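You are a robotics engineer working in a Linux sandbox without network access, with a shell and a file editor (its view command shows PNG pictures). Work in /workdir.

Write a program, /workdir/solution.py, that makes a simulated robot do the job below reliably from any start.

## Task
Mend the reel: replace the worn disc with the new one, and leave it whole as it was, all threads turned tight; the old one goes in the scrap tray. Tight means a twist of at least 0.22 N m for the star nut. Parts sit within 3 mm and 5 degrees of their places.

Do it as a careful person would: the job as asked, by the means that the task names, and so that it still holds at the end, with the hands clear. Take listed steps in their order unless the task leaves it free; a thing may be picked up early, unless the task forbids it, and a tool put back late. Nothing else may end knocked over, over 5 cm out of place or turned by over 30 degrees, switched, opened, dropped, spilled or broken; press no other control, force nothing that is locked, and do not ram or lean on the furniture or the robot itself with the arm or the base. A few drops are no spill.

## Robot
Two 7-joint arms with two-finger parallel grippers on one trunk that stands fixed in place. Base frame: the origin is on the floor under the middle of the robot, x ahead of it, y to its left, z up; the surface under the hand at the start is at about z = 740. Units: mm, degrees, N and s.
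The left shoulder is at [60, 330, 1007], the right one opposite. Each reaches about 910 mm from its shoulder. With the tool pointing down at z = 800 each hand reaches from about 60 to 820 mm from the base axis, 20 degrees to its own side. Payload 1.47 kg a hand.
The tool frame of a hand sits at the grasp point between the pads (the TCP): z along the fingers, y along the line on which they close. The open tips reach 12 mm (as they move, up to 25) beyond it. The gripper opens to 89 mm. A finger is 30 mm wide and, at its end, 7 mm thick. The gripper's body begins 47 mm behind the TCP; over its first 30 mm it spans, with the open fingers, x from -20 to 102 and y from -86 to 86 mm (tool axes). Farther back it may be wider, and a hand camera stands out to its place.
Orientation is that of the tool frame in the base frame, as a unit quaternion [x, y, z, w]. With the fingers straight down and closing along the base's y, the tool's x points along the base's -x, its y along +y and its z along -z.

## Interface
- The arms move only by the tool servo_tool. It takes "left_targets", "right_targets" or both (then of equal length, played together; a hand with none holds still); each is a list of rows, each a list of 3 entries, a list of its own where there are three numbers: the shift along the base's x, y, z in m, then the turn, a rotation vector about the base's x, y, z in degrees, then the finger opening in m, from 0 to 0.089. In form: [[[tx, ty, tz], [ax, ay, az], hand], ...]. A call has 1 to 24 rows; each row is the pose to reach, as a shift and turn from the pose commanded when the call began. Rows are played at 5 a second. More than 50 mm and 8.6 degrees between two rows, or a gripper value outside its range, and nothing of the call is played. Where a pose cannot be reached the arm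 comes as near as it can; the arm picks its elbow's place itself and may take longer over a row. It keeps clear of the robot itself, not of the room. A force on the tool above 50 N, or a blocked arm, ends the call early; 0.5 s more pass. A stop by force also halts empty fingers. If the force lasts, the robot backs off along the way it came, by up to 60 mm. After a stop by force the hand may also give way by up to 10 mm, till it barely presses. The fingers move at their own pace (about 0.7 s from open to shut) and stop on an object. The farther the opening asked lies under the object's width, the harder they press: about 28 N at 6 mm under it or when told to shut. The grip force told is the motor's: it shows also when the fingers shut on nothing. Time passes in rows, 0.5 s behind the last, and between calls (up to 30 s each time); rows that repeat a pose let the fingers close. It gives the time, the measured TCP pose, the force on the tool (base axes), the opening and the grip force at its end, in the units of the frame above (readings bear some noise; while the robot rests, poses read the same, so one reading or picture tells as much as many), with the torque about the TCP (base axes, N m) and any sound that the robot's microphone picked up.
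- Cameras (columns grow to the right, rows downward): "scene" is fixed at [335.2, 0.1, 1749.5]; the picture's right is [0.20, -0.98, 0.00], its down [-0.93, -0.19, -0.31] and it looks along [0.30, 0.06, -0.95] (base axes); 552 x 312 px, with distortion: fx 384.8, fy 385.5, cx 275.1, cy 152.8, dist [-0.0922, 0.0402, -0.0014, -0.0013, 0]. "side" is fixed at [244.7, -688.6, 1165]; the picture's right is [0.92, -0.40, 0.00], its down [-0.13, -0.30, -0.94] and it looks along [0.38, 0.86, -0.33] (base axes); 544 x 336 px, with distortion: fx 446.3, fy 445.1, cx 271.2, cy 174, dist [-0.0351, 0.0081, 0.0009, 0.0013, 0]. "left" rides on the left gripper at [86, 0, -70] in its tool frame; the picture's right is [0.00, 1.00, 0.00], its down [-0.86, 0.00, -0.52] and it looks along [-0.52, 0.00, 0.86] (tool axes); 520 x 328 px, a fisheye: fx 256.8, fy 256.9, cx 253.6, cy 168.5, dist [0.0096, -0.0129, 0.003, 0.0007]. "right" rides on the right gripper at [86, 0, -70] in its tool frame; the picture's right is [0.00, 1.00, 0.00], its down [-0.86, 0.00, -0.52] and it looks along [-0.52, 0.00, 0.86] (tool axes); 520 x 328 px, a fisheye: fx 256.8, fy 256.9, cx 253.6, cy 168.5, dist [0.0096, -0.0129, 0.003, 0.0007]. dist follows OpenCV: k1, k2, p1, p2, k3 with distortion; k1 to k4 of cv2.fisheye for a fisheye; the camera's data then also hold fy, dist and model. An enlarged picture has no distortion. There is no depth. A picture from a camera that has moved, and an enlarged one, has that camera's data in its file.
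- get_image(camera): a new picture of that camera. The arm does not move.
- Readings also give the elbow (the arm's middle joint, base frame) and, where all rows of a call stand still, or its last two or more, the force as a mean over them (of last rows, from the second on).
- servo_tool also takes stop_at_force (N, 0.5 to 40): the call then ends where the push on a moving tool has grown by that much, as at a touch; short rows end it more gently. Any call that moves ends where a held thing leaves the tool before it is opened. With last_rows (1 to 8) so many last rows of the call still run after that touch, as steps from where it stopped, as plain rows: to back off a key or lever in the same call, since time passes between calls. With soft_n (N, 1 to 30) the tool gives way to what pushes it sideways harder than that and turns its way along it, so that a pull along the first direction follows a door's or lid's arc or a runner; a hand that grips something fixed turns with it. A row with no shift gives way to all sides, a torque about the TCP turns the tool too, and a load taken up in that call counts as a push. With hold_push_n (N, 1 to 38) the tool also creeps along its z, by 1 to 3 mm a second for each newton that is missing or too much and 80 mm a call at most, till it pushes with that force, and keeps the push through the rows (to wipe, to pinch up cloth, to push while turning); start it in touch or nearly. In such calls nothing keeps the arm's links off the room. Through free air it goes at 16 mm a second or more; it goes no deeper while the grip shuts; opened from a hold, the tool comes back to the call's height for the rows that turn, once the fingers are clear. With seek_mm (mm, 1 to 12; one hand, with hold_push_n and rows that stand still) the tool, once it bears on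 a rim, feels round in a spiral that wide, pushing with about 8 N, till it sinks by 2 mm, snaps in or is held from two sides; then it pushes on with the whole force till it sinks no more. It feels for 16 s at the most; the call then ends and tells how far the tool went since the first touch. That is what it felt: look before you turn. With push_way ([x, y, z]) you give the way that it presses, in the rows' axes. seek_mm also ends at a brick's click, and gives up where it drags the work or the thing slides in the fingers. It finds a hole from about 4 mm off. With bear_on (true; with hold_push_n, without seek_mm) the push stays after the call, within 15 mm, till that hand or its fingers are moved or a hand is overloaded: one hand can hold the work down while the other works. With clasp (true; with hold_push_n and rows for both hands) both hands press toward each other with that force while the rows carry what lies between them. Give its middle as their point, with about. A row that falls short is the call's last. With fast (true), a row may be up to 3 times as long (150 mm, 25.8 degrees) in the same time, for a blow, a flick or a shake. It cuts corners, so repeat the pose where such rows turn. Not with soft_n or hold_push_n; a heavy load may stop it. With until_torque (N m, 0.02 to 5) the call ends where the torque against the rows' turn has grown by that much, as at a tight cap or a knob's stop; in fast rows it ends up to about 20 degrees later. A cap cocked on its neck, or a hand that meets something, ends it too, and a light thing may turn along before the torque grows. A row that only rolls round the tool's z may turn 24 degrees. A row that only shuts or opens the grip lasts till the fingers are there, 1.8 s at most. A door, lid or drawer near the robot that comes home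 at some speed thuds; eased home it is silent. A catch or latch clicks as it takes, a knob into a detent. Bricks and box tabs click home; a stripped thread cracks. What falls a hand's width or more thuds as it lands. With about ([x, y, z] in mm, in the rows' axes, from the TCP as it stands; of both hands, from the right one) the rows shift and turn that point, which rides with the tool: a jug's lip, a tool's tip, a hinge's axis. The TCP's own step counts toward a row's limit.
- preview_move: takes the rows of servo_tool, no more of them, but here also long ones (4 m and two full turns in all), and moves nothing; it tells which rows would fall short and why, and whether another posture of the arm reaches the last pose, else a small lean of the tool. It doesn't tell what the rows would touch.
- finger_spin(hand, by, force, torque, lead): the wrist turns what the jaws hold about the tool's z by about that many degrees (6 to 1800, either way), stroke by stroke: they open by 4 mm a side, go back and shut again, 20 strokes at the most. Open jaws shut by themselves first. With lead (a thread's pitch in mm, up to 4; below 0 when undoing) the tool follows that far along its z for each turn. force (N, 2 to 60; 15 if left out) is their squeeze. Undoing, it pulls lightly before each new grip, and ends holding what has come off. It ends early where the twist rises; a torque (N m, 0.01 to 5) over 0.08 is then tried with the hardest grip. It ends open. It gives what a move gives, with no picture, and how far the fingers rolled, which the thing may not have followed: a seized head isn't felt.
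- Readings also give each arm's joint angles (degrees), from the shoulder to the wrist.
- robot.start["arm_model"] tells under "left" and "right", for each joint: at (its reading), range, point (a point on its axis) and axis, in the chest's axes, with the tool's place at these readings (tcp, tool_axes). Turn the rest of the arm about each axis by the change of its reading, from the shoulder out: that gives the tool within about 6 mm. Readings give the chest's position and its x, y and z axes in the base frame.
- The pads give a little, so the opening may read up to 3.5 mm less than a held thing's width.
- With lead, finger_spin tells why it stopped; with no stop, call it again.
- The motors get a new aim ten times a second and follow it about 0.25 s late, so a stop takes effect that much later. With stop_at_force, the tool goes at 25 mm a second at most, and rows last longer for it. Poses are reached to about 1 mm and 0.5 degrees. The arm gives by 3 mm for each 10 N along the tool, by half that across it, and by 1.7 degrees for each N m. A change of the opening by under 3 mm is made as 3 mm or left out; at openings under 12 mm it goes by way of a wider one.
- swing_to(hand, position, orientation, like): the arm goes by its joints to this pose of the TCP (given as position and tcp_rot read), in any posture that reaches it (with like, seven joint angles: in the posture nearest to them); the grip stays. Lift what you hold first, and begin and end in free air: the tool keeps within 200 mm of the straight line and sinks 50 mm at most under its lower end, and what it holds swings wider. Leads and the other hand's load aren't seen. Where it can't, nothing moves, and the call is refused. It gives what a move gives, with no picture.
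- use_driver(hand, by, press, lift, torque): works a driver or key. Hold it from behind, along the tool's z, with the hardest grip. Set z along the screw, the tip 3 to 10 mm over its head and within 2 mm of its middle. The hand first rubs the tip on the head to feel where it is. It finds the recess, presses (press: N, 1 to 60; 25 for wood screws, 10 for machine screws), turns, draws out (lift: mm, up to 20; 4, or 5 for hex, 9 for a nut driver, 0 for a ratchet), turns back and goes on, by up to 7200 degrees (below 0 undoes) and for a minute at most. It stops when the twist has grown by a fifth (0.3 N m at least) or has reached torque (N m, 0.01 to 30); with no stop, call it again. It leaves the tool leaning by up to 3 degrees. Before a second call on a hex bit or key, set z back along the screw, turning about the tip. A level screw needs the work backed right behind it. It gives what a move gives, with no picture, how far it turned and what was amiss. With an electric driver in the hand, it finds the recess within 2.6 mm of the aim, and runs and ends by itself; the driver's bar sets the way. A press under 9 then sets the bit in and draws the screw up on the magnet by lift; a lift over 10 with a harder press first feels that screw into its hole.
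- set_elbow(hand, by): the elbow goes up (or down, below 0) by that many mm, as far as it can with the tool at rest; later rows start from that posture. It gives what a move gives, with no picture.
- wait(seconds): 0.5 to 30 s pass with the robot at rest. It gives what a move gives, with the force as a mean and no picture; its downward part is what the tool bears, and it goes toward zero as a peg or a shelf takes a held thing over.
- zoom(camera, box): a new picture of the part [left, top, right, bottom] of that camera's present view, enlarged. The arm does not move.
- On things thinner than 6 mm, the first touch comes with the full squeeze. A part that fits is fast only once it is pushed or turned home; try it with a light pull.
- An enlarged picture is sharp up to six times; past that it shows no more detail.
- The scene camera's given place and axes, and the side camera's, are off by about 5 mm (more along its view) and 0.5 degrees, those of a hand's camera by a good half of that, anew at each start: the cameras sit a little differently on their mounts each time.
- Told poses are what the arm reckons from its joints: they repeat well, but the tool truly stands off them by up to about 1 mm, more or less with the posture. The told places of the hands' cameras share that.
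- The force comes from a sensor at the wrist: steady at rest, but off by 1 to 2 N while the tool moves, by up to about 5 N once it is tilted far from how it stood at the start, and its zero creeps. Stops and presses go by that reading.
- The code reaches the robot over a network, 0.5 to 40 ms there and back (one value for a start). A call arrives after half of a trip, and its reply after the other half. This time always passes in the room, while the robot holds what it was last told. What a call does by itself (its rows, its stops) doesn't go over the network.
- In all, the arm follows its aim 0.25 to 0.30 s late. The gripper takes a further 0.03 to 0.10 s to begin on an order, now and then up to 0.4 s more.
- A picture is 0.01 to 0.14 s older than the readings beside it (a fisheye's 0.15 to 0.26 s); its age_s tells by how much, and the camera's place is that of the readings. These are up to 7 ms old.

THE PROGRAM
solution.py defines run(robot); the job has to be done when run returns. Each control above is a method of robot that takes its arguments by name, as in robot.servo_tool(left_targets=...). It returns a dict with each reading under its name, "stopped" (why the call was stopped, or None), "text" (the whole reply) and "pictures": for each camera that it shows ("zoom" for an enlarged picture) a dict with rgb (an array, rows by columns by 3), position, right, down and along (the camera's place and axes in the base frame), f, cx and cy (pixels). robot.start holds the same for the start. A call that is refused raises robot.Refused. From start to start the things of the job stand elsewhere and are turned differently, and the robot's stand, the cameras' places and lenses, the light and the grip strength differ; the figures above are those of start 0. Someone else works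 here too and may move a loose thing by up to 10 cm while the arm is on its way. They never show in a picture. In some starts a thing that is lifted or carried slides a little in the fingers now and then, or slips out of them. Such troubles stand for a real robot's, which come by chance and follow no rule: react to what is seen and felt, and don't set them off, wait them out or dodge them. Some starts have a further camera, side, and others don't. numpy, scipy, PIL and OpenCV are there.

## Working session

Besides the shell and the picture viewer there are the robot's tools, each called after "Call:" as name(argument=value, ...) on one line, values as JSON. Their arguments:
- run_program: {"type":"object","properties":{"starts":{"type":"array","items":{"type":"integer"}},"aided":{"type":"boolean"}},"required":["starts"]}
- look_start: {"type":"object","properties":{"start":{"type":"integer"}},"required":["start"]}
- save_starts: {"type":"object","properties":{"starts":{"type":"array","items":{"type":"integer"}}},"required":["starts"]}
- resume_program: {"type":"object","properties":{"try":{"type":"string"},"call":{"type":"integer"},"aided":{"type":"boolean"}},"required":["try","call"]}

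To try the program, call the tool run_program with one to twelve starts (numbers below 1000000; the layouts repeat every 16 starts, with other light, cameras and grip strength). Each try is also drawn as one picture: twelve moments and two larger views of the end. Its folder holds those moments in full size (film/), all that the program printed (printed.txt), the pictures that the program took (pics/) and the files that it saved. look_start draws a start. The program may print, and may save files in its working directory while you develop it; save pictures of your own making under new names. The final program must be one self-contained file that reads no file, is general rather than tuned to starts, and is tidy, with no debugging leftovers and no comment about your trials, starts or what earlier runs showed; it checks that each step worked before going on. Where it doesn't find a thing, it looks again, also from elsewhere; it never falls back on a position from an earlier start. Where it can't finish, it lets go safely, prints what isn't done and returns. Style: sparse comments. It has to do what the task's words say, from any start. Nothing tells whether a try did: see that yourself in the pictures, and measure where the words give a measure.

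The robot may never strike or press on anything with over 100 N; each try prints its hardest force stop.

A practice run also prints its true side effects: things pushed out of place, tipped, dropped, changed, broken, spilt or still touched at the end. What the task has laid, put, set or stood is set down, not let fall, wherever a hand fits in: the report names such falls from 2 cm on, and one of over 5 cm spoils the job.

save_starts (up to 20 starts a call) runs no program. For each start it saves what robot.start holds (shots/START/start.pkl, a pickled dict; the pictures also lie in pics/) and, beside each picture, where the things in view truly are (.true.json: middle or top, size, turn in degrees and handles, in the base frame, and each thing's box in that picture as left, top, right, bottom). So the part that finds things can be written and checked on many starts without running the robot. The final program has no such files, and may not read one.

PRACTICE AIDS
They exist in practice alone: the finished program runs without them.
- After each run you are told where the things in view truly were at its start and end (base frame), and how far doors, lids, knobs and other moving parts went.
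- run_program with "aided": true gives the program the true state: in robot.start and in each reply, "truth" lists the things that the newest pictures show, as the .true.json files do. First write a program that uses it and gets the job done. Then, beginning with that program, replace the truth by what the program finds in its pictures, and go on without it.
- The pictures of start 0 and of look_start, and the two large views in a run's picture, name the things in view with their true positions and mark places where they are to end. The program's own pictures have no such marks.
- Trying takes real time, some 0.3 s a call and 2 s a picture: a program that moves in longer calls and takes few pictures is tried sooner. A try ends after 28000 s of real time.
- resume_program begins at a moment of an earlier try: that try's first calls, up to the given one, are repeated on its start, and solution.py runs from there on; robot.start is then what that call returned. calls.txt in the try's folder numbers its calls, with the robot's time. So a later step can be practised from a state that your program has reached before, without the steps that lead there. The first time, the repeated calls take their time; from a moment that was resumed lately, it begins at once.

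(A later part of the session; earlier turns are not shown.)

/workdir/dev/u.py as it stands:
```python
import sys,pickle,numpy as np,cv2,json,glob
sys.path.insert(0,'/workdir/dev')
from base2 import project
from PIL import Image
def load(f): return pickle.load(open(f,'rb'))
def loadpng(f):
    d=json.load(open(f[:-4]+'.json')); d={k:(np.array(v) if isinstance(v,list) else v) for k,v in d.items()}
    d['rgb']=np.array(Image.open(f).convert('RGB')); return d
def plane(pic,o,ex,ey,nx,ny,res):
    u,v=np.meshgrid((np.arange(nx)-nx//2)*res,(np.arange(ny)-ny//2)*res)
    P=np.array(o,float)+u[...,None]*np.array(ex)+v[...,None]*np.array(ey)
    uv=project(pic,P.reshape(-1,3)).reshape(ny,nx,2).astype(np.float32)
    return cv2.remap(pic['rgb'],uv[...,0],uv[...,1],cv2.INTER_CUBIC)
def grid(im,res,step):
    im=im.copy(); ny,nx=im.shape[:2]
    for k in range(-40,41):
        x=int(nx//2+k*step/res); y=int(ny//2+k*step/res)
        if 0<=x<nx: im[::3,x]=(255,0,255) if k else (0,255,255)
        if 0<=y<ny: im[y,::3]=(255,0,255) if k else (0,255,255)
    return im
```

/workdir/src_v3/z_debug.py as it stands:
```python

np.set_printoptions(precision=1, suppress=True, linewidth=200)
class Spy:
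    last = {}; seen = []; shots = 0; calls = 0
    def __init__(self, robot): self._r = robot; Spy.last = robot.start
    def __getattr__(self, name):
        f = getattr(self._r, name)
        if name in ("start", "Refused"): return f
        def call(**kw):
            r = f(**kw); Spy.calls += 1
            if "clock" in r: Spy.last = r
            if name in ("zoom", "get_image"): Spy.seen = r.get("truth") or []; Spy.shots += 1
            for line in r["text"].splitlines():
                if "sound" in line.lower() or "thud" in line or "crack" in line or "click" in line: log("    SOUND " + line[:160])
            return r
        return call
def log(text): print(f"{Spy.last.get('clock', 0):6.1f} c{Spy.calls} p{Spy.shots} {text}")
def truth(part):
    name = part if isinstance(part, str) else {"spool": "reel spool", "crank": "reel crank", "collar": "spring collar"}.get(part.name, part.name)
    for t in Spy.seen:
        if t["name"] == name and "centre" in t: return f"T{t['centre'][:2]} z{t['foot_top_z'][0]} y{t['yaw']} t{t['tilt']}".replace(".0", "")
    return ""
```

```bash
cd /workdir && ls && ls dev src && wc -l src/* && cat dev/build.py dev/dd.py dev/t11.py
```

```text
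dev
m0.png
m1.png
pics
runs
shots
solution.py
src
src_v2
src_v3
start0
v.png
v2.png
dev:
base.py
base2.py
build.py
crop.py
dd.py
drops.py
ed.py
geo.py
kin.py
mont.py
pm.py
t1.py
t10.py
t11.py
t2.py
t3.py
t4.py
t5.py
t6.py
t7.py
t8.py
t9.py
u.py
v1.py
v2.py

src:
a_head.py
b_parts.py
c_view.py
d_arm.py
e_job.py
z_debug.py
   55 src/a_head.py
  113 src/b_parts.py
  310 src/c_view.py
  234 src/d_arm.py
  726 src/e_job.py
   22 src/z_debug.py
 1460 total
import sys
final='final' in sys.argv
s=''.join(open(f'/workdir/src/{f}.py').read() for f in ('a_head','b_parts','c_view','d_arm','e_job'))
if final: s=''.join(l for l in s.splitlines(True) if not l.rstrip().endswith('#DBG'))
else: s+=open('/workdir/src/z_debug.py').read()
open('/workdir/solution.py','w').write(s); compile(s,'solution.py','exec'); print(len(s.splitlines()),'lines')
from u import *
import time
exec(''.join(open(f'/workdir/src/{f}.py').read() for f in ('a_head','b_parts','c_view','d_arm','e_job')))
np.set_printoptions(precision=2, suppress=True, linewidth=200)
PN={'star nut':NUT,'spring collar':COLLAR,'reel crank':CRANK,'reel spool':SPOOL,'worn disc':WORN_DISC,'new disc':NEW_DISC}
def tile(ims,cols,size,out='v.png'):
    w,h=(size,size) if np.isscalar(size) else size
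    M=np.zeros((h*((len(ims)+cols-1)//cols),w*cols,3),np.uint8)
    for k,i in enumerate(ims): M[(k//cols)*h:(k//cols+1)*h,(k%cols)*w:(k%cols+1)*w]=cv2.resize(i,(w,h),interpolation=cv2.INTER_AREA)
    Image.fromarray(M).save(out)
def draw(view,part,place,R,txt=''):
    im=view.picture['rgb'].copy()
    px,w=view.trace(part.edges,place[None],R[None])
    for (u,v),k in zip(px[0],w[0]):
        if k.any(): cv2.circle(im,(int(round(u)),int(round(v))),2,(255,0,255),-1)
    cv2.putText(im,txt,(5,25),0,0.9,(255,255,255),2); return im
def fake(d):
    j=Job.__new__(Job); j.bench=d['bench']; j.axis=d['axis']; j.tray=None; j.crank_yaw=-90; j.last={}; j.fallen=set(); j.tried=[]
    j.bare=np.unpackbits(d['bare'])[:Chart.XY[...,0].size].reshape(Chart.XY.shape[:2])>0
    j.card_gap=np.where(Chart.XY[...,0]>d['axis'][0]+150,-5.,100.)
    for t in d['all']:
        if t['name'] in PN and 'centre' in t:
            p=PN[t['name']]; c=np.array(t['centre'],float); R=turned(t['yaw'])
            j.last[p]=Sighting(c-R@([14,0,15] if p is CRANK else p.middle),R)
    return j
def fingers_of(v,op=89):
    r,dn,al=v.axes; R=np.stack([-0.857*dn-0.515*al,r,-0.515*dn+0.857*al],1); tcp=v.origin-R@[86,0,-70]
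    return tcp+finger_corners(op)@R.T
from dd import *
import os
def log(t): pass
class Fake: start=load('shots/0/start.pkl')
for f in sorted(glob.glob(f'runs/01[45]*/d_*_60.pkl')):
    ds=[load(f.replace('_60',f'_{y}')) for y in (60,180,300)]; d=ds[0]; t=d['truth']; p=PN[t['name']]
    if t['tilt'] in (0,180) and t['foot_top_z'][0]<745 and apart(t['centre'],d['axis'])>110 and not (p is NUT and t['tilt']): continue
    cache='/tmp/fit_'+f.replace('/','_')
    if not os.path.exists(cache):
        vs=[View(x['zoom'],x['shift']) for x in ds]; c=np.array(t['centre'],float)
        pickle.dump(fit_all_round(vs,p,c+([0,0,0] if p is not CRANK else turned(t['yaw'])@[46,0,0]),d['bench']),open(cache,'wb'))
    _,s,pl,R=load(cache)
    j=fake(d); j.arms=[Arm(Fake,'left'),Arm(Fake,'right')]; j.main=j.arms[0]; j.last={}
    order=[NUT,COLLAR,CRANK,SPOOL,WORN_DISC]
    for q in order[order.index(p)+1:]: j.last[q]=Sighting(j.seat(q),np.eye(3),True)
    if R[2,2]<0 and not p.period: pl,R=p.flipped(pl,R)
    if R[2,2]>0.99:
        R=turned(heading(R[:,0]))
        if abs(pl[2]-j.support(pl))<3.5: pl[2]=j.support(pl)
    found=j.last[p]=Sighting(pl,R); t0=time.time()
    out=[]
    for x in ds[:2]:
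        room=j.room(View(x['wide'],x['shift']),p)
        g=j.plan(list((j.upright_grasps if found.upright else j.any_grasps)(p,found,j.main)),room)
        if g:
            rot=attitude(g.yaw,g.tilt); risk=j.risk(g.tcp+rot.apply(np.vstack([hand_outline(g.span),hand_outline(g.span+SPREAD)])),room)
            out.append(f'{g.arm.side[0]} yaw {g.yaw:4.0f} tilt {g.tilt:3.0f} span {g.span} cost {g.cost:3.0f} risk {risk:3.0f} lvl {p.level(rot.inv().apply(R[:,2])):4.0f}')
        else: out.append('NONE')
    print(f'{f[7:22]:15s} t{t["tilt"]:3d} {pl-[*j.axis,j.bench]}'.ljust(48),' | '.join(out),f'{time.time()-t0:.1f}s',flush=True)
```

```bash
cd /workdir && cat src/a_head* src/b_parts*
```

```text
"""Mend the fishing reel: strip its spindle, scrap the worn disc, rebuild it with the new one.

Millimetres, degrees and newtons in the base frame. A part's frame has its origin in the
middle of its underside and z along its bore.
"""
import itertools
from dataclasses import dataclass
from functools import partial

import cv2
import numpy as np
from scipy.spatial.transform import Rotation

UP = np.array([0.0, 0.0, 1.0])
UNKNOWN = np.zeros((3, 3))  # the turn of a part that may lie anyhow
BENCH = 740.0       # roughly; it is measured by touch
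TRAVEL = 160        # TCP over the bench that clears the reel
RUN_IN = 65         # the last stretch to a place on the bench, along the fingers
PALM = 45           # behind the TCP
SPREAD = 14         # of the open fingers beyond a part's width
WRIST = 160         # travel of the last joint that is used, either way
TILTS = (0, -8, 8, -13, 13, -18, 18, -23, 23, -28, 28)
TILT_RANGE = (-30, 56)  # in which the hand stays off the bench
OUTLOOKS = ((480, 60), (480, -200), (480, 280), (620, -100), (620, 200), (350, -20), (600, -380), (600, 420))
SURE = 0.45         # share of a part's outline that a picture must show
CHANCE = 0.2        # and what any clutter shows
TIGHT = 0.22        # N m
TWIST = 0.36        # N m, what the nut is drawn to
TRIES = 10


def turned(yaw):
    return Rotation.from_euler("z", yaw, degrees=True).as_matrix()


def heading(vector):
    return float(np.degrees(np.arctan2(vector[1], vector[0])))


def wrap(angle, period=360):
    return (angle + period / 2) % period - period / 2


def outside_box(x, y, half_x, half_y):
    return np.maximum(abs(x) - half_x, abs(y) - half_y)


def unit(vectors):
    return vectors / (np.linalg.norm(vectors, axis=-1, keepdims=True) + 1e-12)


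def apart(a, b):
    return float(np.hypot(a[0] - b[0], a[1] - b[1]))


# ---------------------------------------------------------------- the parts

def samples(point, tangent, wall, face, radius=0.0):
    """Rows for points on an edge: place, direction, normals of the two faces that meet there, radius.

    A radius marks the outline of a round wall, which lies that far beside the point as seen."""
    return np.hstack([*np.broadcast_arrays(point, tangent, wall, face), np.full((len(point), 1), radius)])


def loop(radius, z, count, face, wall=1, x=0.0, lobes=0.0):
    angle = np.linspace(0, 2 * np.pi, count, endpoint=False) + 0.01
    r = radius + lobes * np.cos(6 * angle)
    out = np.stack([np.cos(angle), np.sin(angle), 0 * angle], 1)
    tangent = unit(r[:, None] * np.cross(UP, out) - (6 * lobes * np.sin(6 * angle))[:, None] * out)
    return samples(r[:, None] * out + [x, 0, z], tangent, wall * out, face * UP)


def sides(radius, low, high, x=0.0):
    line = np.linspace([x, 0, low], [x, 0, high], int((high - low) / 3) + 2)
    return np.vstack([samples(line, UP, 0, 0, side * radius) for side in (-1, 1)])


def ridges(radius, low, high):
    return np.vstack([samples(np.linspace(low, high, 4)[:, None] * UP + radius * out, UP, out, 0)
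                      for out in turned(np.arange(0, 360, 60))[:, :, 0]])


def bar(first, last, z, face):
    return np.vstack([samples(np.linspace([first, 6 * side, z], [last, 6 * side, z], (last - first) // 3), [1, 0, 0], [0, side, 0], face * UP)
                      for side in (-1, 1)])


def drum(radius, height, count=48, x=0.0, waist=0.0):
    return np.vstack([loop(radius - 0.3, height - 0.3, count, 1, x=x), loop(radius - 0.2, 0.7, count * 2 // 3, -1, x=x),
                      sides(radius - waist, 1.5 + waist, height - 1.5 - waist, x)])


def bore(height, radius=3.7):
    return np.vstack([loop(radius, height, 12, 1, wall=0), loop(radius, 0, 12, -1, wall=0)])


@dataclass(frozen=True, eq=False)
class Part:
    name: str
    width: float        # between the pads
    height: float       # of its top face
    seat: float         # of its underside over the bench, when it is in the reel
    hold: float         # of the fingertips over its underside
    extent: float       # radius that takes in all of it
    colour: str
    edges: np.ndarray
    period: float = 0   # of its outline in yaw; parts with none are round, and alike on both faces

    @property
    def middle(self):
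        return UP * self.height / 2

    @property
    def mark(self):
        """The point that bears its colour."""
        return KNOB if self.period == 360 else self.middle

    def lowest(self, turns):
        """Height of its lowest point over its origin."""
        return (turns[..., 2, :] @ self.edges[:, :3].T).min(-1)

    def level(self, bore):
        """The hand's tilt at which it is upright, if its bore points this way in the tool frame."""
        return wrap(heading((-bore[2], bore[0])) - 25, 360 if self.period else 180) + 25

    def flipped(self, place, turn):
        """The pose that looks most like this one, the other face up."""
        return place + turn[:, 2] * (self.height + 3 * (self.period == 60)), turn * [1, -1, -1]

    def turns(self):
        """All the ways in which it may lie, coarsely."""
        if self.period == 360:
            angles = itertools.product(range(0, 360, 4), (-24, -12, 0, 12, 24), range(0, 360, 30))
            return Rotation.from_euler("ZYX", list(angles), degrees=True).as_matrix()
        angles = [(way, lean, spin) for lean in range(0, 181 if self.period else 91, 10)
                  for spin in range(0, int(self.period) or 1, 12)
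                  for way in np.linspace(0, 360, 1 + int(30 * np.sin(np.radians(lean))), endpoint=False)]
        return Rotation.from_euler("ZYZ", angles, degrees=True).as_matrix()


KNOB = np.array([60.5, 0, 19])
DISC_EDGES = np.vstack([drum(19, 9), bore(9)])
NEW_DISC = Part("new disc", 38, 9, 36, 2, 19, "cork", DISC_EDGES)
WORN_DISC = Part("worn disc", 38, 9, 36, 2, 19, "dark", DISC_EDGES)
SPOOL = Part("spool", 54, 34, 45, 10, 27, "blue or yellow", np.vstack([drum(27, 34, waist=2.5), bore(34)]))
CRANK = Part("crank", 22, 12, 79, 2, 69, "dark", np.vstack([
    drum(11, 12, 32), bore(12), drum(8, 11.7, 20, x=-33.5),
    bar(16, 48, 3.5, 1), bar(14, 64, 0.2, -1), bar(-24, -14, 3.5, 1), bar(-24, -14, 0.2, -1),
    loop(9, 28, 12, 1, wall=0, x=KNOB[0]), loop(6, 32, 8, 0, x=KNOB[0]), sides(9, 12, 27, KNOB[0])]), 360)
COLLAR = Part("collar", 22, 10, 91, 2, 11, "red", np.vstack([drum(11, 10), bore(10)]))
NUT = Part("star nut", 33, 13, 101, 2.5, 19, "gold", np.vstack([
    loop(16, 13, 72, 1, lobes=2.5), loop(16, 3, 72, -1, lobes=2.5), loop(7.8, 0.3, 32, -1, wall=0),
    ridges(18.5, 4.5, 11.5), bore(13, 3.3)]), 60)

TRAY_SIZE = (120, 100, 24)
TRAY_FLOOR = 4
SPINDLE_TOP = 112.6     # over the bench
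REEL_BOXES = {          # the middle of the underside, from the spindle's foot, and the size
    "base": ((25, 0, 0), (150, 120, 16)),
    "foot": ((50, 0, 16), (24, 14, 18)),
    "rod": ((75, 4, 15), (28, 326, 28)),
    "ferrule": ((75, -175, 24), (12, 36, 11)),
    "spindle": ((0, 0, 0), (6, 6, SPINDLE_TOP)),
}
NUT_TRAVEL = 6.3        # along the thread
PITCH = 1.0
```

```bash
cd /workdir && cat src/c_view*
```

```text
# ---------------------------------------------------------------- pictures

class View:
    """A picture and its camera; `shift` corrects the camera's told place."""

    def __init__(self, picture, shift=0.0):
        self.picture = picture
        self.origin = np.asarray(picture["position"], float) + shift
        self.axes = np.array([picture["right"], picture["down"], picture["along"]], float)
        self.clear = np.ones(picture["rgb"].shape[:2], np.uint8)
        self.fields = {}

    def hide(self, corners):
        cv2.fillConvexPoly(self.clear, cv2.convexHull(self.project(corners).astype(np.int32)), 0)

    def project(self, points):
        pic = self.picture
        x, y, z = np.moveaxis((np.asarray(points, float) - self.origin) @ self.axes.T, -1, 0)
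        k = pic.get("dist")
        if pic.get("model") == "fisheye":
            r = np.hypot(x, y) + 1e-9
            t = np.arctan2(r, z)
            scale = t * np.polyval([k[3], k[2], k[1], k[0], 1], t * t) / r
            x, y = x * scale, y * scale
        else:
            x, y = x / np.maximum(z, 1e-3), y / np.maximum(z, 1e-3)
            if k is not None:
                r2 = np.minimum(x * x + y * y, 1.5)
                scale = np.polyval([k[4], k[1], k[0], 1], r2)
                x, y = (x * scale + 2 * k[2] * x * y + k[3] * (r2 + 2 * x * x),
                        y * scale + 2 * k[3] * x * y + k[2] * (r2 + 2 * y * y))
        return np.stack([pic["f"] * x + pic["cx"], pic.get("fy", pic["f"]) * y + pic["cy"]], -1)

    def scale(self, point):
        """Pixels a millimetre there."""
        return self.picture["f"] / np.linalg.norm(point - self.origin)

    def sample(self, image, pixels):
        grid = pixels.reshape(-1, pixels.shape[-2], 2).astype(np.float32)
        rows = [cv2.remap(image, grid[i:i + 30000], None, cv2.INTER_LINEAR)
                for i in range(0, len(grid), 30000)]
        return np.concatenate(rows).reshape(*pixels.shape[:-1], -1)

    def field(self, blur):
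        """Thinned edges as doubled-angle vectors, spread by `blur` pixels."""
        if not self.fields:
            image = np.sqrt(self.picture["rgb"].astype(np.float32) + 6)
            image = cv2.GaussianBlur(image, (0, 0), 1.4)
            gx, gy = (cv2.Sobel(image, cv2.CV_32F, *d) for d in ((1, 0), (0, 1)))
            doubled = np.stack([(gx * gx - gy * gy).sum(2), 2 * (gx * gy).sum(2)], -1)
            power = np.linalg.norm(doubled, axis=2) + 1e-9
            strength = np.sqrt(power)
            angle = np.arctan2(doubled[..., 1], doubled[..., 0]) / 2
            floor = max(0.5, 2 * float(np.median(strength)))
            thin = cv2.Canny(*((100 * strength * f(angle)).astype(np.int16) for f in (np.cos, np.sin)),
                             80 * floor, 100 * floor, L2gradient=True) > 0
            self.fields[0] = doubled * (thin * strength / (strength + floor) / power)[..., None]
        blur = round(max(blur, 1.0), 1)
        if blur not in self.fields:
            spread = cv2.GaussianBlur(self.fields[0], (0, 0), blur) * (2.5 * blur)
            size = np.linalg.norm(spread, axis=2, keepdims=True) + 1e-9
            self.fields[blur] = (spread * np.tanh(1.5 * size) / size).astype(np.float32)
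        return self.fields[blur]

    def trace(self, edges, places, turns):
        """Pixels of the edges at each of these poses, and the field's weights there: none where they are hidden."""
        point, tangent, wall, face = (edges[:, i:i + 3] @ turns.transpose(0, 2, 1) for i in (0, 3, 6, 9))
        point, radius = point + places[:, None], edges[:, 12]
        sight = unit(self.origin - point)
        shown = ((wall * sight).sum(-1) > 0.35) | ((face * sight).sum(-1) > 0.15)
        if radius.any():
            beside = np.cross(tangent, sight)
            shown |= (radius != 0) & (np.linalg.norm(beside, axis=-1) > 0.75)
            point = point + radius[:, None] * unit(beside)
        pixels = self.project(point)
        du, dv = np.moveaxis(unit(self.project(point + 0.1 * tangent) - pixels), -1, 0)
        weights = np.stack([dv * dv - du * du, -2 * du * dv], -1) * (shown / shown.sum(1, keepdims=True))[..., None]
        return pixels, weights

    def match(self, edges, places, turns, blur):
        """How well the edges, put at each of these poses, lie on the picture's edges (0 to 1)."""
        pixels, weights = self.trace(edges, places, turns)
        return (self.sample(self.field(blur * self.scale(places[0])), pixels) * weights).sum((1, 2))

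    def at_height(self, points, z):
        """What lies at this height and appears where these points do."""
        rays = np.array(points) - self.origin
        return self.origin + rays * ((z - self.origin[2]) / rays[..., 2])[..., None]

    def search(self, part, mark, span, bench):
        """Fits, the best first, of a part that rests anyhow with its mark within `span` of this point as seen."""
        turns, sight = part.turns(), unit(mark - self.origin)
        steps = np.arange(-span, span + 1, 1.6)
        marks = mark + np.array(list(itertools.product(steps, steps))) @ unit(np.cross(sight, self.axes[[1, 0]]))
        field, shifts = self.field(1.1 * self.scale(mark)), (self.project(marks) - self.project(mark)).astype(np.float32)
        supports = bench + np.array([0, 14] if part is CRANK else [0, 14, 28])
        turns, heights = np.tile(turns, (len(supports), 1, 1)), np.repeat(supports, len(turns))
        heights = heights + (turns @ part.mark)[:, 2] - part.lowest(turns)
        pixels, weights = (a.astype(np.float32) for a in
                           self.trace(part.edges[::2], self.at_height(mark, heights) - turns @ part.mark, turns))
        scores = np.array([np.einsum("tnc,tnc->t", self.sample(field, pixels + shift), weights) for shift in shifts])
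        scores, found = (scores - CHANCE) * np.sqrt(weights.any(2).sum(1), dtype=np.float32), []
        for _ in range(6):
            i, j = np.unravel_index(np.argmax(scores), scores.shape)
            found.append(fit_anyhow([self], part, self.at_height(marks[i], heights[j]) - turns[j] @ part.mark, turns[j], bench))
            alike = (turns[:, :, 2] @ turns[j, :, 2] > 0.93) & ((turns[:, :, 0] @ turns[j, :, 0] > 0.98) | (part is not CRANK))
            scores[np.ix_(np.linalg.norm(marks - marks[i], axis=1) < 6, alike)] = -np.inf
        return sorted(found, key=lambda fit: -fit[0])

    def fit(self, edges, pose, spans, steps):
        """Best values, and their score, for `pose` (rows of values -> places, turns) within ±spans."""
        steps = np.where(np.array(spans) > 0, steps, 0.0)
        axes = [np.arange(-(span // step), span // step + 1) * step if span else [0.0]
                for span, step in zip(spans, steps)]
        values = np.array(list(itertools.product(*axes)))
        edges = edges[self.trace(edges, *pose(values[::len(values) // 40 + 1]))[1].any((0, 2))]
        scores = np.concatenate([self.match(edges[::2], *pose(values[i:i + 3000]), 1.0)
                                 for i in range(0, len(values), 3000)])
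        around = np.unique(np.array(list(itertools.product((-1, 0, 1), repeat=len(steps)))) * steps, axis=0)
        results = []
        for _ in range(4):
            best = values[np.argmax(scores)]
            scores[(np.abs(values - best) <= 1.5 * steps).all(1)] = -1
            for size, blur in ((0.5, 0.6), (0.25, 0.35), (0.1, 0.3)):
                for _ in range(6):
                    near = best + size * around
                    fine = self.match(edges, *pose(near), blur)
                    best, before = near[np.argmax(fine)], best
                    if np.allclose(best, before):
                        break
            results.append((float(fine.max()), best))
        score, best = max(results, key=lambda result: result[0])
        return best, score


def fit_level(view, part, place, span, yaw=0.0, swing=None, depth=0.0):
    """Place, yaw and score of an upright part near `place`; `depth` frees its height."""
    sight = (view.origin - place) / (view.origin - place)[2]

    def pose(values):
        return place + values[:, :3] @ [[1, 0, 0], [0, 1, 0], sight], turned(yaw + values[:, 3])
    swing = part.period / 2 if swing is None else swing
    best, score = view.fit(part.edges, pose, (span, span, depth, swing),
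                           (1.5, 1.5, 5.0, 130 / (part.extent + 3)))
    return pose(best[None])[0][0], yaw + best[3], score


def fit_on_axis(view, part, seat, rise):
    """Height over its seat, yaw and score of a part on the spindle; the crank may sag there."""
    def pose(values):
        turns = Rotation.from_euler("ZY", values[:, 2:] + [0, sag], degrees=True).as_matrix()
        return seat + np.outer(values[:, 0] + rise / 2, UP) + np.outer(values[:, 1], across) + part.middle - turns @ part.middle, turns
    across, sag = view.axes[0] * [1, 1, 0], 4 * (part is CRANK)
    best, score = view.fit(part.edges, pose, (rise / 2 + 3, 1.5, part.period / 2, sag), (2.0, 1.5, 130 / (part.extent + 3), 4.0))
    return best[0] + rise / 2, best[2], score


def fit_held(view, part, place, yaw, closing):
    """Place, tilt about the closing line, yaw and score of a part between the pads."""
    face = place + part.height * UP
    sight = (view.origin - face) / np.linalg.norm(view.origin - face)
    across = np.cross(closing, sight)

    def pose(values):
        turns = Rotation.from_rotvec(np.outer(values[:, 2], closing), degrees=True).as_matrix()
        places = face + values[:, [0, 1, 4]] @ [across, sight, closing] - part.height * turns[:, :, 2]
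        return places, turns @ turned(yaw + values[:, 3])
    swing = 4 if part is CRANK else 0
    best, score = view.fit(part.edges, pose, (9, 8, 20, swing, 0.5), (1.2, 4.0, 4.0, 2.0, 1.0))
    return pose(best[None])[0][0], best[2], yaw + best[3], score


def fit_anyhow(views, part, place, turn, bench):
    """Weight of evidence, score, place and turn of a part that lies anyhow, from its rough pose in the first view."""
    def best(places, turns, blur):
        scores = np.mean([view.match(part.edges, places, turns, blur) for view in views], axis=0)
        scores -= 0.03 * np.maximum(bench - 3 - places[:, 2] - part.lowest(turns), 0)
        return places[np.argmax(scores)], turns[np.argmax(scores)], float(scores.max())
    random, sight = np.random.default_rng(0), unit(place - views[0].origin)
    if len(views) > 1:
        place, turn, _ = best(place + np.outer(np.arange(-24, 25), sight), np.tile(turn, (49, 1, 1)), 1.2)
    for size, blur in np.repeat([(2.0, 1.2), (1.0, 0.8), (0.4, 0.6 if len(views) > 1 else 0.4)], 6, axis=0):
        shift, spin, depth = random.normal(size=(3, 120, 3)) * size * (random.random((3, 120, 3)) < 0.6)
        shift, spin = 0.6 * shift + 3 * depth[:, :1] * sight, spin / min(part.extent, 20)
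        shift[0] = spin[0] = 0
        turns = turn @ Rotation.from_rotvec(spin * ([1, 0.4, 0.3] if part is CRANK else 1)).as_matrix()
        place, turn, score = best(place + (turn - turns) @ part.middle + shift, turns, blur)
    shown = sum(view.trace(part.edges, place[None], turn[None])[1].any(2).sum() for view in views)
    return (score - CHANCE) * np.sqrt(shown), score, place, turn


def fit_all_round(views, part, mark, bench):
    """The same from several views, when only the place of the part's mark is roughly known."""
    fits = []
    for i, view in enumerate(views):
        for _, _, place, turn in view.search(part, mark, 9, bench)[:2]:
            for pose in [(place, turn)] + [part.flipped(place, turn)] * bool(part.period):
                fits.append(fit_anyhow(views[i:] + views[:i], part, *pose, bench))
    return max(fits, key=lambda fit: fit[0])


class Chart:
    """A picture laid flat on a level plane, its colours reckoned against the green of the bench."""

    CELL = 2.0
    XY = np.stack(np.meshgrid(np.arange(200, 1000, CELL), np.arange(-620, 620, CELL), indexing="ij"), -1)

    def __init__(self, view, z):
        self.view, self.z = view, z
        pixels = view.project(np.dstack([self.XY, np.full(self.XY.shape[:2], z)]))
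        rgb = view.sample(view.picture["rgb"], pixels).astype(np.float32)
        red, green, blue = np.moveaxis(rgb, -1, 0)
        greenish = (green > 1.08 * red) & (green > 1.03 * blue) & (green > 40)
        bench = np.median(rgb[greenish], axis=0) if greenish.sum() > 500 else np.array([90, 120, 90])
        ratio = np.log((rgb + 8) / (bench + 8))
        warm, cool = ratio[..., 0] - ratio[..., 1], ratio[..., 2] - ratio[..., 1]
        light = np.log((rgb.sum(-1) + 1) / bench.sum())
        bare = (abs(warm) < 0.13) & (abs(cool) < 0.2) & (light > -1.1)
        self.seen = view.sample(view.clear, pixels)[..., 0] > 0
        self.bare = (cv2.medianBlur(bare.astype(np.uint8), 5) > 0) & self.seen
        self.masks = {
            "cork": (warm > 0.36) & (warm < 0.75) & (cool < -0.12) & (cool > -0.7) & (light > -0.3),
            "dark": (warm < 0.92) & (cool < 0.45) & (light < 1.3 * np.minimum(cool, 0) - np.where(warm > 0.17, 0.1, 0.9)),
            "gold": (warm > 0.2) & (warm < 0.75) & ((cool < -0.9) | (light > 0.55 + 0.6 * cool) & (cool < 0.05)),
            "red": warm > 0.92,
            "blue": (cool > 0.45) & (warm < 0),
            "yellow": (warm > 0.03) & (warm < 0.33) & (cool < -0.45) & (light > -0.6),
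            "paper": (warm > 0.13) & (warm < 0.45) & (cool > -0.05) & (cool < 0.4) & (light > 0.15),
        }
        self.masks["blue or yellow"] = self.masks["blue"] | self.masks["yellow"]

    @classmethod
    def share(cls, mask, outer, inner=-1):
        """For each cell, the share of the ring around it that the mask covers."""
        steps = np.arange(-(outer // cls.CELL), outer // cls.CELL + 1) * cls.CELL
        radius = np.hypot(*np.meshgrid(steps, steps))
        ring = ((radius <= outer) & (radius > inner)).astype(np.float32)
        return cv2.filter2D(mask.astype(np.float32), -1, ring / ring.sum())

    @classmethod
    def distance(cls, point):
        return np.linalg.norm(cls.XY - np.asarray(point)[:2], axis=-1)

    @classmethod
    def signed_distance(cls, mask):
        """From the mask's edge, below zero inside it."""
        outside, inside = (cv2.distanceTransform(m.astype(np.uint8), cv2.DIST_L2, 5) for m in (~mask, mask))
        return np.minimum(outside, 1000) * cls.CELL - inside * cls.CELL

    @classmethod
    def grown(cls, mask, *steps):
        for step in steps:
            mask = cls.signed_distance(mask) < step
        return mask

    @classmethod
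    def at(cls, layer, points):
        cells = np.rint((np.asarray(points)[..., :2] - cls.XY[0, 0]) / cls.CELL).astype(int)
        cells = np.clip(cells, 0, np.array(layer.shape) - 1)
        return layer[cells[..., 0], cells[..., 1]]

    @classmethod
    def peaks(cls, score, least, count=4):
        found = []
        while len(found) < count and score.max() > least:
            point = cls.XY[np.unravel_index(np.argmax(score), score.shape)]
            found.append((point, float(score.max())))
            score = np.where(cls.distance(point) < 30, 0, score)
        return found

    def spots(self, part, bonus=0.0):
        """Likely places of a part's mark, each with a score."""
        mask, radius = self.masks[part.colour], part.width / 2
        return self.peaks(self.share(mask, 0.7 * radius) - self.share(mask, radius + 20, radius + 10)
                          - self.share(self.masks["paper"], 60) + bonus, 0.2)

    def behind(self, points):
        """Where on the chart these points appear."""
        return self.view.at_height(points, self.z)

    def cover(self, points):
        """The cells that a body with these corners hides."""
        cells = np.rint((self.behind(points)[:, :2] - self.XY[0, 0]) / self.CELL).astype(np.int32)
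        return cv2.fillConvexPoly(np.zeros(self.bare.shape, np.uint8), cv2.convexHull(cells[:, ::-1]), 1) > 0

    def cover_box(self, middle, turn, size):
        return self.cover(middle + (np.array(list(itertools.product((-0.5, 0.5), (-0.5, 0.5), (0, 1)))) * size) @ turn.T)

    def in_tray(self, place):
        """Whether the tray's red lies all round a disc."""
        return self.at(self.share(self.masks["red"], 28, 22), place) > 0.6

    def reels(self):
        """Likely places of the whole reel: the spool's blue beside its yellow line."""
        blue, yellow = (self.share(self.masks[colour], 32) for colour in ("blue", "yellow"))
        return self.peaks(np.sqrt(np.maximum(blue * yellow, 0)) - 0.3 * self.share(self.masks["paper"], 50), 0.04)

    def trays(self):
        """Middle and heading of the long side of each red patch of the tray's size."""
        red = cv2.morphologyEx(self.masks["red"].astype(np.uint8), cv2.MORPH_OPEN, np.ones((5, 5), np.uint8))
        found = []
        for outline in cv2.findContours(red, cv2.RETR_EXTERNAL, cv2.CHAIN_APPROX_SIMPLE)[0]:
            points = self.XY[outline[:, 0, 1], outline[:, 0, 0]].astype(np.float32)
            middle, (a, b), angle = cv2.minAreaRect(points)
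            misfit = abs(max(a, b) - TRAY_SIZE[0]) + abs(min(a, b) - TRAY_SIZE[1])
            if misfit < 35 and cv2.contourArea(points) > 0.7 * a * b:
                found.append((misfit, np.array(middle), angle if a > b else angle + 90))
        return [tray[1:] for tray in sorted(found, key=lambda tray: tray[0])]
```

```bash
cd /workdir && cat src/d_arm* src/z_debug.py
```

```text
# ---------------------------------------------------------------- the arms

class Missed(Exception):
    """A step went wrong and may be tried again."""


class Slipped(Missed):
    def __init__(self, part, place):
        super().__init__(f"the {part.name} slipped out of the fingers")
        self.part, self.place = part, place


def attitude(yaw, tilt=0.0):
    """The tool pointing down, turned by `yaw` and tipped about its closing line, the camera up."""
    return Rotation.from_euler("ZY", [yaw, tilt + 180], degrees=True)


def tip_reach(opening):
    """The fingertips swing on an arc: how far they stand beyond the TCP."""
    return np.sqrt(55 ** 2 - (opening / 2 - 9) ** 2) - 30


def hand_outline(opening):
    """Points on the fingers, body and camera, in the tool frame."""
    points = [(x, side * (opening / 2 + thick), tip_reach(opening) - up)
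              for x in (-15, 0, 15) for side in (-1, 1)
              for up, thick in ((0, 0), (0, 7), (20, 13), (35, 24), (50, 36))]
    points += [(x, y, -PALM) for x in (-20, 20) for y in np.linspace(-1, 1, 9) * (opening / 2 + 42)]
    points += [(x, y, z) for x in (45, 65, 85, 102) for y in (-25, 0, 25) for z in (-PALM, -90)]
    points += [(55 * np.cos(a), 55 * np.sin(a), z) for a in np.arange(8) * np.pi / 4 for z in (-100, -200)]
    return np.array(points)


def finger_corners(opening):
    return np.array([[(x, side * (opening / 2 + thick), tip_reach(opening) - up) for x in (-17, 17)
                      for up, thick in ((-2, -2), (-2, 10), (50, -2), (50, 42))] for side in (-1, 1)])


class Arm:
    """One arm. Its pose is x, y, z, yaw, tilt; `aim` and `turn` follow what the motors were told."""

    def __init__(self, robot, side):
        self.robot, self.side, self.reply = robot, side, robot.start
        self.sign = 1 if side == "left" else -1
        self.shoulder = (np.array(self.reply["chest position"])
                         + np.array(self.reply["arm_model"][side]["point"][0]) @ np.array(self.reply["chest axes"]))
        self.lens = self.reply["pictures"][side]
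        inverse = self.rotation.inv()
        self.mount = {key: inverse.apply(self.lens[key]) for key in ("right", "down", "along")}
        self.mount_place = inverse.apply(self.lens["position"] - self.position)
        self.lens_error, self.calibrated = np.zeros(3), False
        self.pose = self.measured(self.wrist + 160 * self.sign)
        self.aim, self.turn = self.position, self.rotation
        self.opening = min(self.width, 89.0)
        self.part = None            # what it holds,
        self.span = 0.0             # how wide that is between the pads,
        self.grasp = np.zeros(3)    # its origin
        self.part_turn = np.eye(3)  # and its axes in the tool frame,
        self.first_sight = None     # and how the camera saw it when it was gripped

    def reading(self, name):
        return np.array(self.reply[f"{self.side}_{name}"], float)

    @property
    def position(self):
        return self.reading("position")

    @property
    def rotation(self):
        return Rotation.from_quat(self.reading("tcp_rot"))

    @property
    def width(self):
        return float(self.reading("width"))

    @property
    def joints(self):
        return self.reading("joint angles")

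    @property
    def wrist(self):
        """The last joint's angle, growing with yaw."""
        return self.sign * self.joints[6]

    @property
    def level(self):
        """The tilt at which the held part is level."""
        return self.part.level(self.part_turn[:, 2])

    def held_turn(self, yaw, tilt):
        return attitude(yaw, tilt).as_matrix() @ self.part_turn

    def hang(self, yaw, tilt):
        """From the TCP to the spot under the held part's middle that is level with its lowest point."""
        points = np.vstack([self.part.middle, self.part.edges[:, :3]]) @ self.part_turn.T + self.grasp
        points = attitude(yaw, tilt).apply(np.vstack([points, hand_outline(self.span)]))
        return np.array([*points[0, :2], points[:, 2].min()])

    def measured(self, near_yaw):
        _, closing, along = self.rotation.as_matrix().T
        yaw = near_yaw + wrap(heading(closing) - 90 - near_yaw)
        return np.array([*self.position, yaw, -np.degrees(np.arcsin(along @ turned(yaw)[:, 0]))])

    def take_stock(self, yaw):
        self.pose, self.aim, self.turn = self.measured(yaw), self.position, self.rotation

    def reaches(self, place, yaw=0.0, tilt=0.0):
        along = attitude(yaw, tilt).apply(UP)
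        line = place - 247 * along - self.shoulder
        axial = line @ along
        return np.hypot(axial, np.linalg.norm(line - axial * along) - 76) < 641

    def within_reach(self, place, yaw, tilt):
        place = np.array(place, float)
        while not self.reaches(place, yaw, tilt):
            place[:2] += 0.005 * (self.shoulder - place)[:2]
        return place

    def move(self, place=None, z=None, yaw=None, tilt=None, opening=None, step=45, roll=8, rest=0, **options):
        """Go straight to a pose; False if a stop that was asked for came on the way."""
        goal = self.pose.copy()
        for index, value in ((slice(3), place), (2, z), (3, yaw), (4, tilt)):
            if value is not None:
                goal[index] = value
        if opening is not None:
            self.opening = opening
        for _ in range(2):
            change = goal - self.pose
            count = max(1, np.linalg.norm(change[:3]) / step, abs(change[3]) / roll + abs(change[4]) / 8)
            poses = np.vstack([np.linspace(self.pose, goal, int(np.ceil(count)) + 1)[1:]] + [goal] * rest)
            for batch in np.array_split(poses, np.ceil(len(poses) / 24)):
                if place is None and z is None:     # rows of pure roll or grip carry no correction
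                    self.aim, self.turn = self.pose[:3].copy(), attitude(*self.pose[3:])
                if not self.play(batch, options):
                    break
            else:
                return True
            if self.reply["stopped"]:
                return False
            self.raise_elbow()
        raise Missed(f"the {self.side} arm does not reach")

    def play(self, poses, options):
        """One call of the servo; False if it was stopped or fell short."""
        rows = [[((pose[:3] - self.aim) / 1000).tolist(),
                 (attitude(*pose[3:]) * self.turn.inv()).as_rotvec(degrees=True).tolist(),
                 float(self.opening) / 1000] for pose in poses]
        wrist = self.wrist
        self.reply = self.robot.servo_tool(**{f"{self.side}_targets": rows}, **options)
        stopped, goal = self.reply["stopped"], poses[-1]
        measured = self.measured(self.pose[3] + self.wrist - wrist)
        short = not stopped and "hold_push_n" not in options and abs(measured - goal).max() > 6
        if stopped and "as much as" not in stopped: log(f"    stop {self.position} F {self.reading('ft_force')} {stopped.split(':', 1)[-1][:60]}")  #DBG
        if short or "out of reach" in self.reply["text"]: log(f"    short {measured - goal} {self.reading('joint angles')} {[l[-90:] for l in self.reply['text'].splitlines() if 'reach' in l]}")  #DBG
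        if short or "hold_push_n" in options:
            self.take_stock(measured[3])
        else:
            self.pose = np.where(abs(goal - self.pose) > 0.01, measured, goal) if stopped else goal.copy()
            self.aim, self.turn = self.pose[:3].copy(), attitude(*self.pose[3:])
            if not stopped and np.linalg.norm(self.reading("ft_force")) < 3:
                self.aim += 0.25 * (self.position - self.aim)
                self.turn = Rotation.from_rotvec(0.25 * (self.rotation * self.turn.inv()).as_rotvec()) * self.turn
        if self.part and self.width < self.span - 6:
            part, self.part = self.part, None
            log(f"    LOST {part.name} {self.position} w {self.width}")  #DBG
            raise Slipped(part, self.position)
        if stopped and not options:
            raise Missed(f"the {self.side} arm was {stopped}")
        return not (stopped or short)

    def swing(self, place, yaw):
        """Go by the joints into the posture that reaches far: upper arm forward, elbow up."""
        log(f"    swing {self.side} {self.joints} {self.position}")  #DBG
        self.reply = self.robot.swing_to(hand=self.side, position=[float(v) for v in place],
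                                         orientation=attitude(yaw).as_quat().tolist(),
                                         like=[0, 30, 15, 95, 5, 65, float(self.sign * yaw - 160)])
        log(f"       -> {self.joints} {self.position}")  #DBG
        self.take_stock(yaw)

    def raise_elbow(self):
        log(f"    elbow {self.reading('elbow')} {self.joints} {self.position}")  #DBG
        self.reply = self.robot.set_elbow(hand=self.side, by=120)
        log(f"       -> {self.reading('elbow')} {self.joints} {self.position}")  #DBG
        self.take_stock(self.pose[3])

    def lower(self, z, step=4, force=4, way=-UP):
        """Feel the way down to `z`; how far above it the tool came to rest."""
        self.move(self.pose[:3] + way * (z - self.pose[2]) / way[2], step=step, stop_at_force=force)
        return self.position[2] - z

    def grip(self, part, span):
        self.move(opening=max(span - 12, 0))
        if part is not NUT or abs(self.width - 33) > 1: log(f"  grip {part.name} {self.position} w {self.width} f {self.reading('finger_force')} F {self.reading('ft_force')}")  #DBG
        if not -3.5 < self.width - span < 5:
            self.move(opening=min(89, max(span, self.width) + SPREAD))
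            raise Missed(f"the fingers did not close on the {part.name}")
        self.span = self.width

    def hold(self, part, place, turn):
        inverse = attitude(*self.pose[3:]).inv().as_matrix()
        self.part, self.grasp, self.part_turn = part, inverse @ (place - self.pose[:3]), inverse @ turn

    def release(self):
        self.part = None
        self.move(opening=self.span + SPREAD)

    def sight_held(self):
        """The held part's offset (tool x and z), tilt and yaw as they appear, and how sure that is."""
        expected = self.position + self.rotation.apply(self.grasp)
        view = self.close_up(expected + self.part.height * UP, self.part.extent + 15)
        yaw = heading(self.held_turn(*self.pose[3:])[:, 0])
        place, tilt, seen_yaw, score = fit_held(view, self.part, expected, yaw, self.rotation.apply([0, 1, 0]))
        x, _, z = self.rotation.inv().apply(place - expected)
        log(f"  held {self.part.name} {expected} x {x:.1f} z {z:.1f} tilt {tilt:.1f} yaw {seen_yaw - yaw:.1f} score {score:.2f} {truth(self.part)}")  #DBG
        return np.array([x, z, tilt, seen_yaw - yaw]), score

    def view(self, picture=None):
        view = View(picture or self.robot.get_image(camera=self.side)["pictures"][self.side], self.rotation.apply(self.lens_error))
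        for corners in finger_corners(self.width):
            view.hide(self.position + self.rotation.apply(corners + self.lens_error))
        return view

    def close_up(self, point, half):
        """An enlarged view of `half` mm around a point."""
        camera = {key: self.rotation.apply(axis) for key, axis in self.mount.items()}
        view = View({**self.lens, **camera, "position": self.position + self.rotation.apply(self.mount_place)})
        size = np.array(self.lens["rgb"].shape[1::-1])
        middle = np.clip(view.project(point), 10, size - 10)
        half = max(20, half * view.scale(point))
        box = [int(v) for v in (*np.maximum(middle - half, 0), *np.minimum(middle + half, size))]
        picture = self.robot.zoom(camera=self.side, box=box)["pictures"]["zoom"]
        return View(picture, self.rotation.apply(self.lens_error))



np.set_printoptions(precision=1, suppress=True, linewidth=200)
class Spy:
    last = {}; seen = []; shots = 0; calls = 0
    def __init__(self, robot): self._r = robot; Spy.last = robot.start
    def __getattr__(self, name):
        f = getattr(self._r, name)
        if name in ("start", "Refused"): return f
        def call(**kw):
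            r = f(**kw); Spy.calls += 1
            if "clock" in r: Spy.last = r
            if name in ("zoom", "get_image"): Spy.seen = r.get("truth") or []; Spy.shots += 1
            for line in r["text"].splitlines():
                if "sound" in line.lower() or "thud" in line or "crack" in line or "click" in line: log("    SOUND " + line[:160])
            return r
        return call
def log(text): print(f"{Spy.last.get('clock', 0):6.1f} c{Spy.calls} p{Spy.shots} {text}")
def truth(part):
    name = part if isinstance(part, str) else {"spool": "reel spool", "crank": "reel crank", "collar": "spring collar"}.get(part.name, part.name)
    for t in Spy.seen:
        if t["name"] == name and "centre" in t: return f"T{t['centre'][:2]} z{t['foot_top_z'][0]} y{t['yaw']} t{t['tilt']}".replace(".0", "")
    return ""
```

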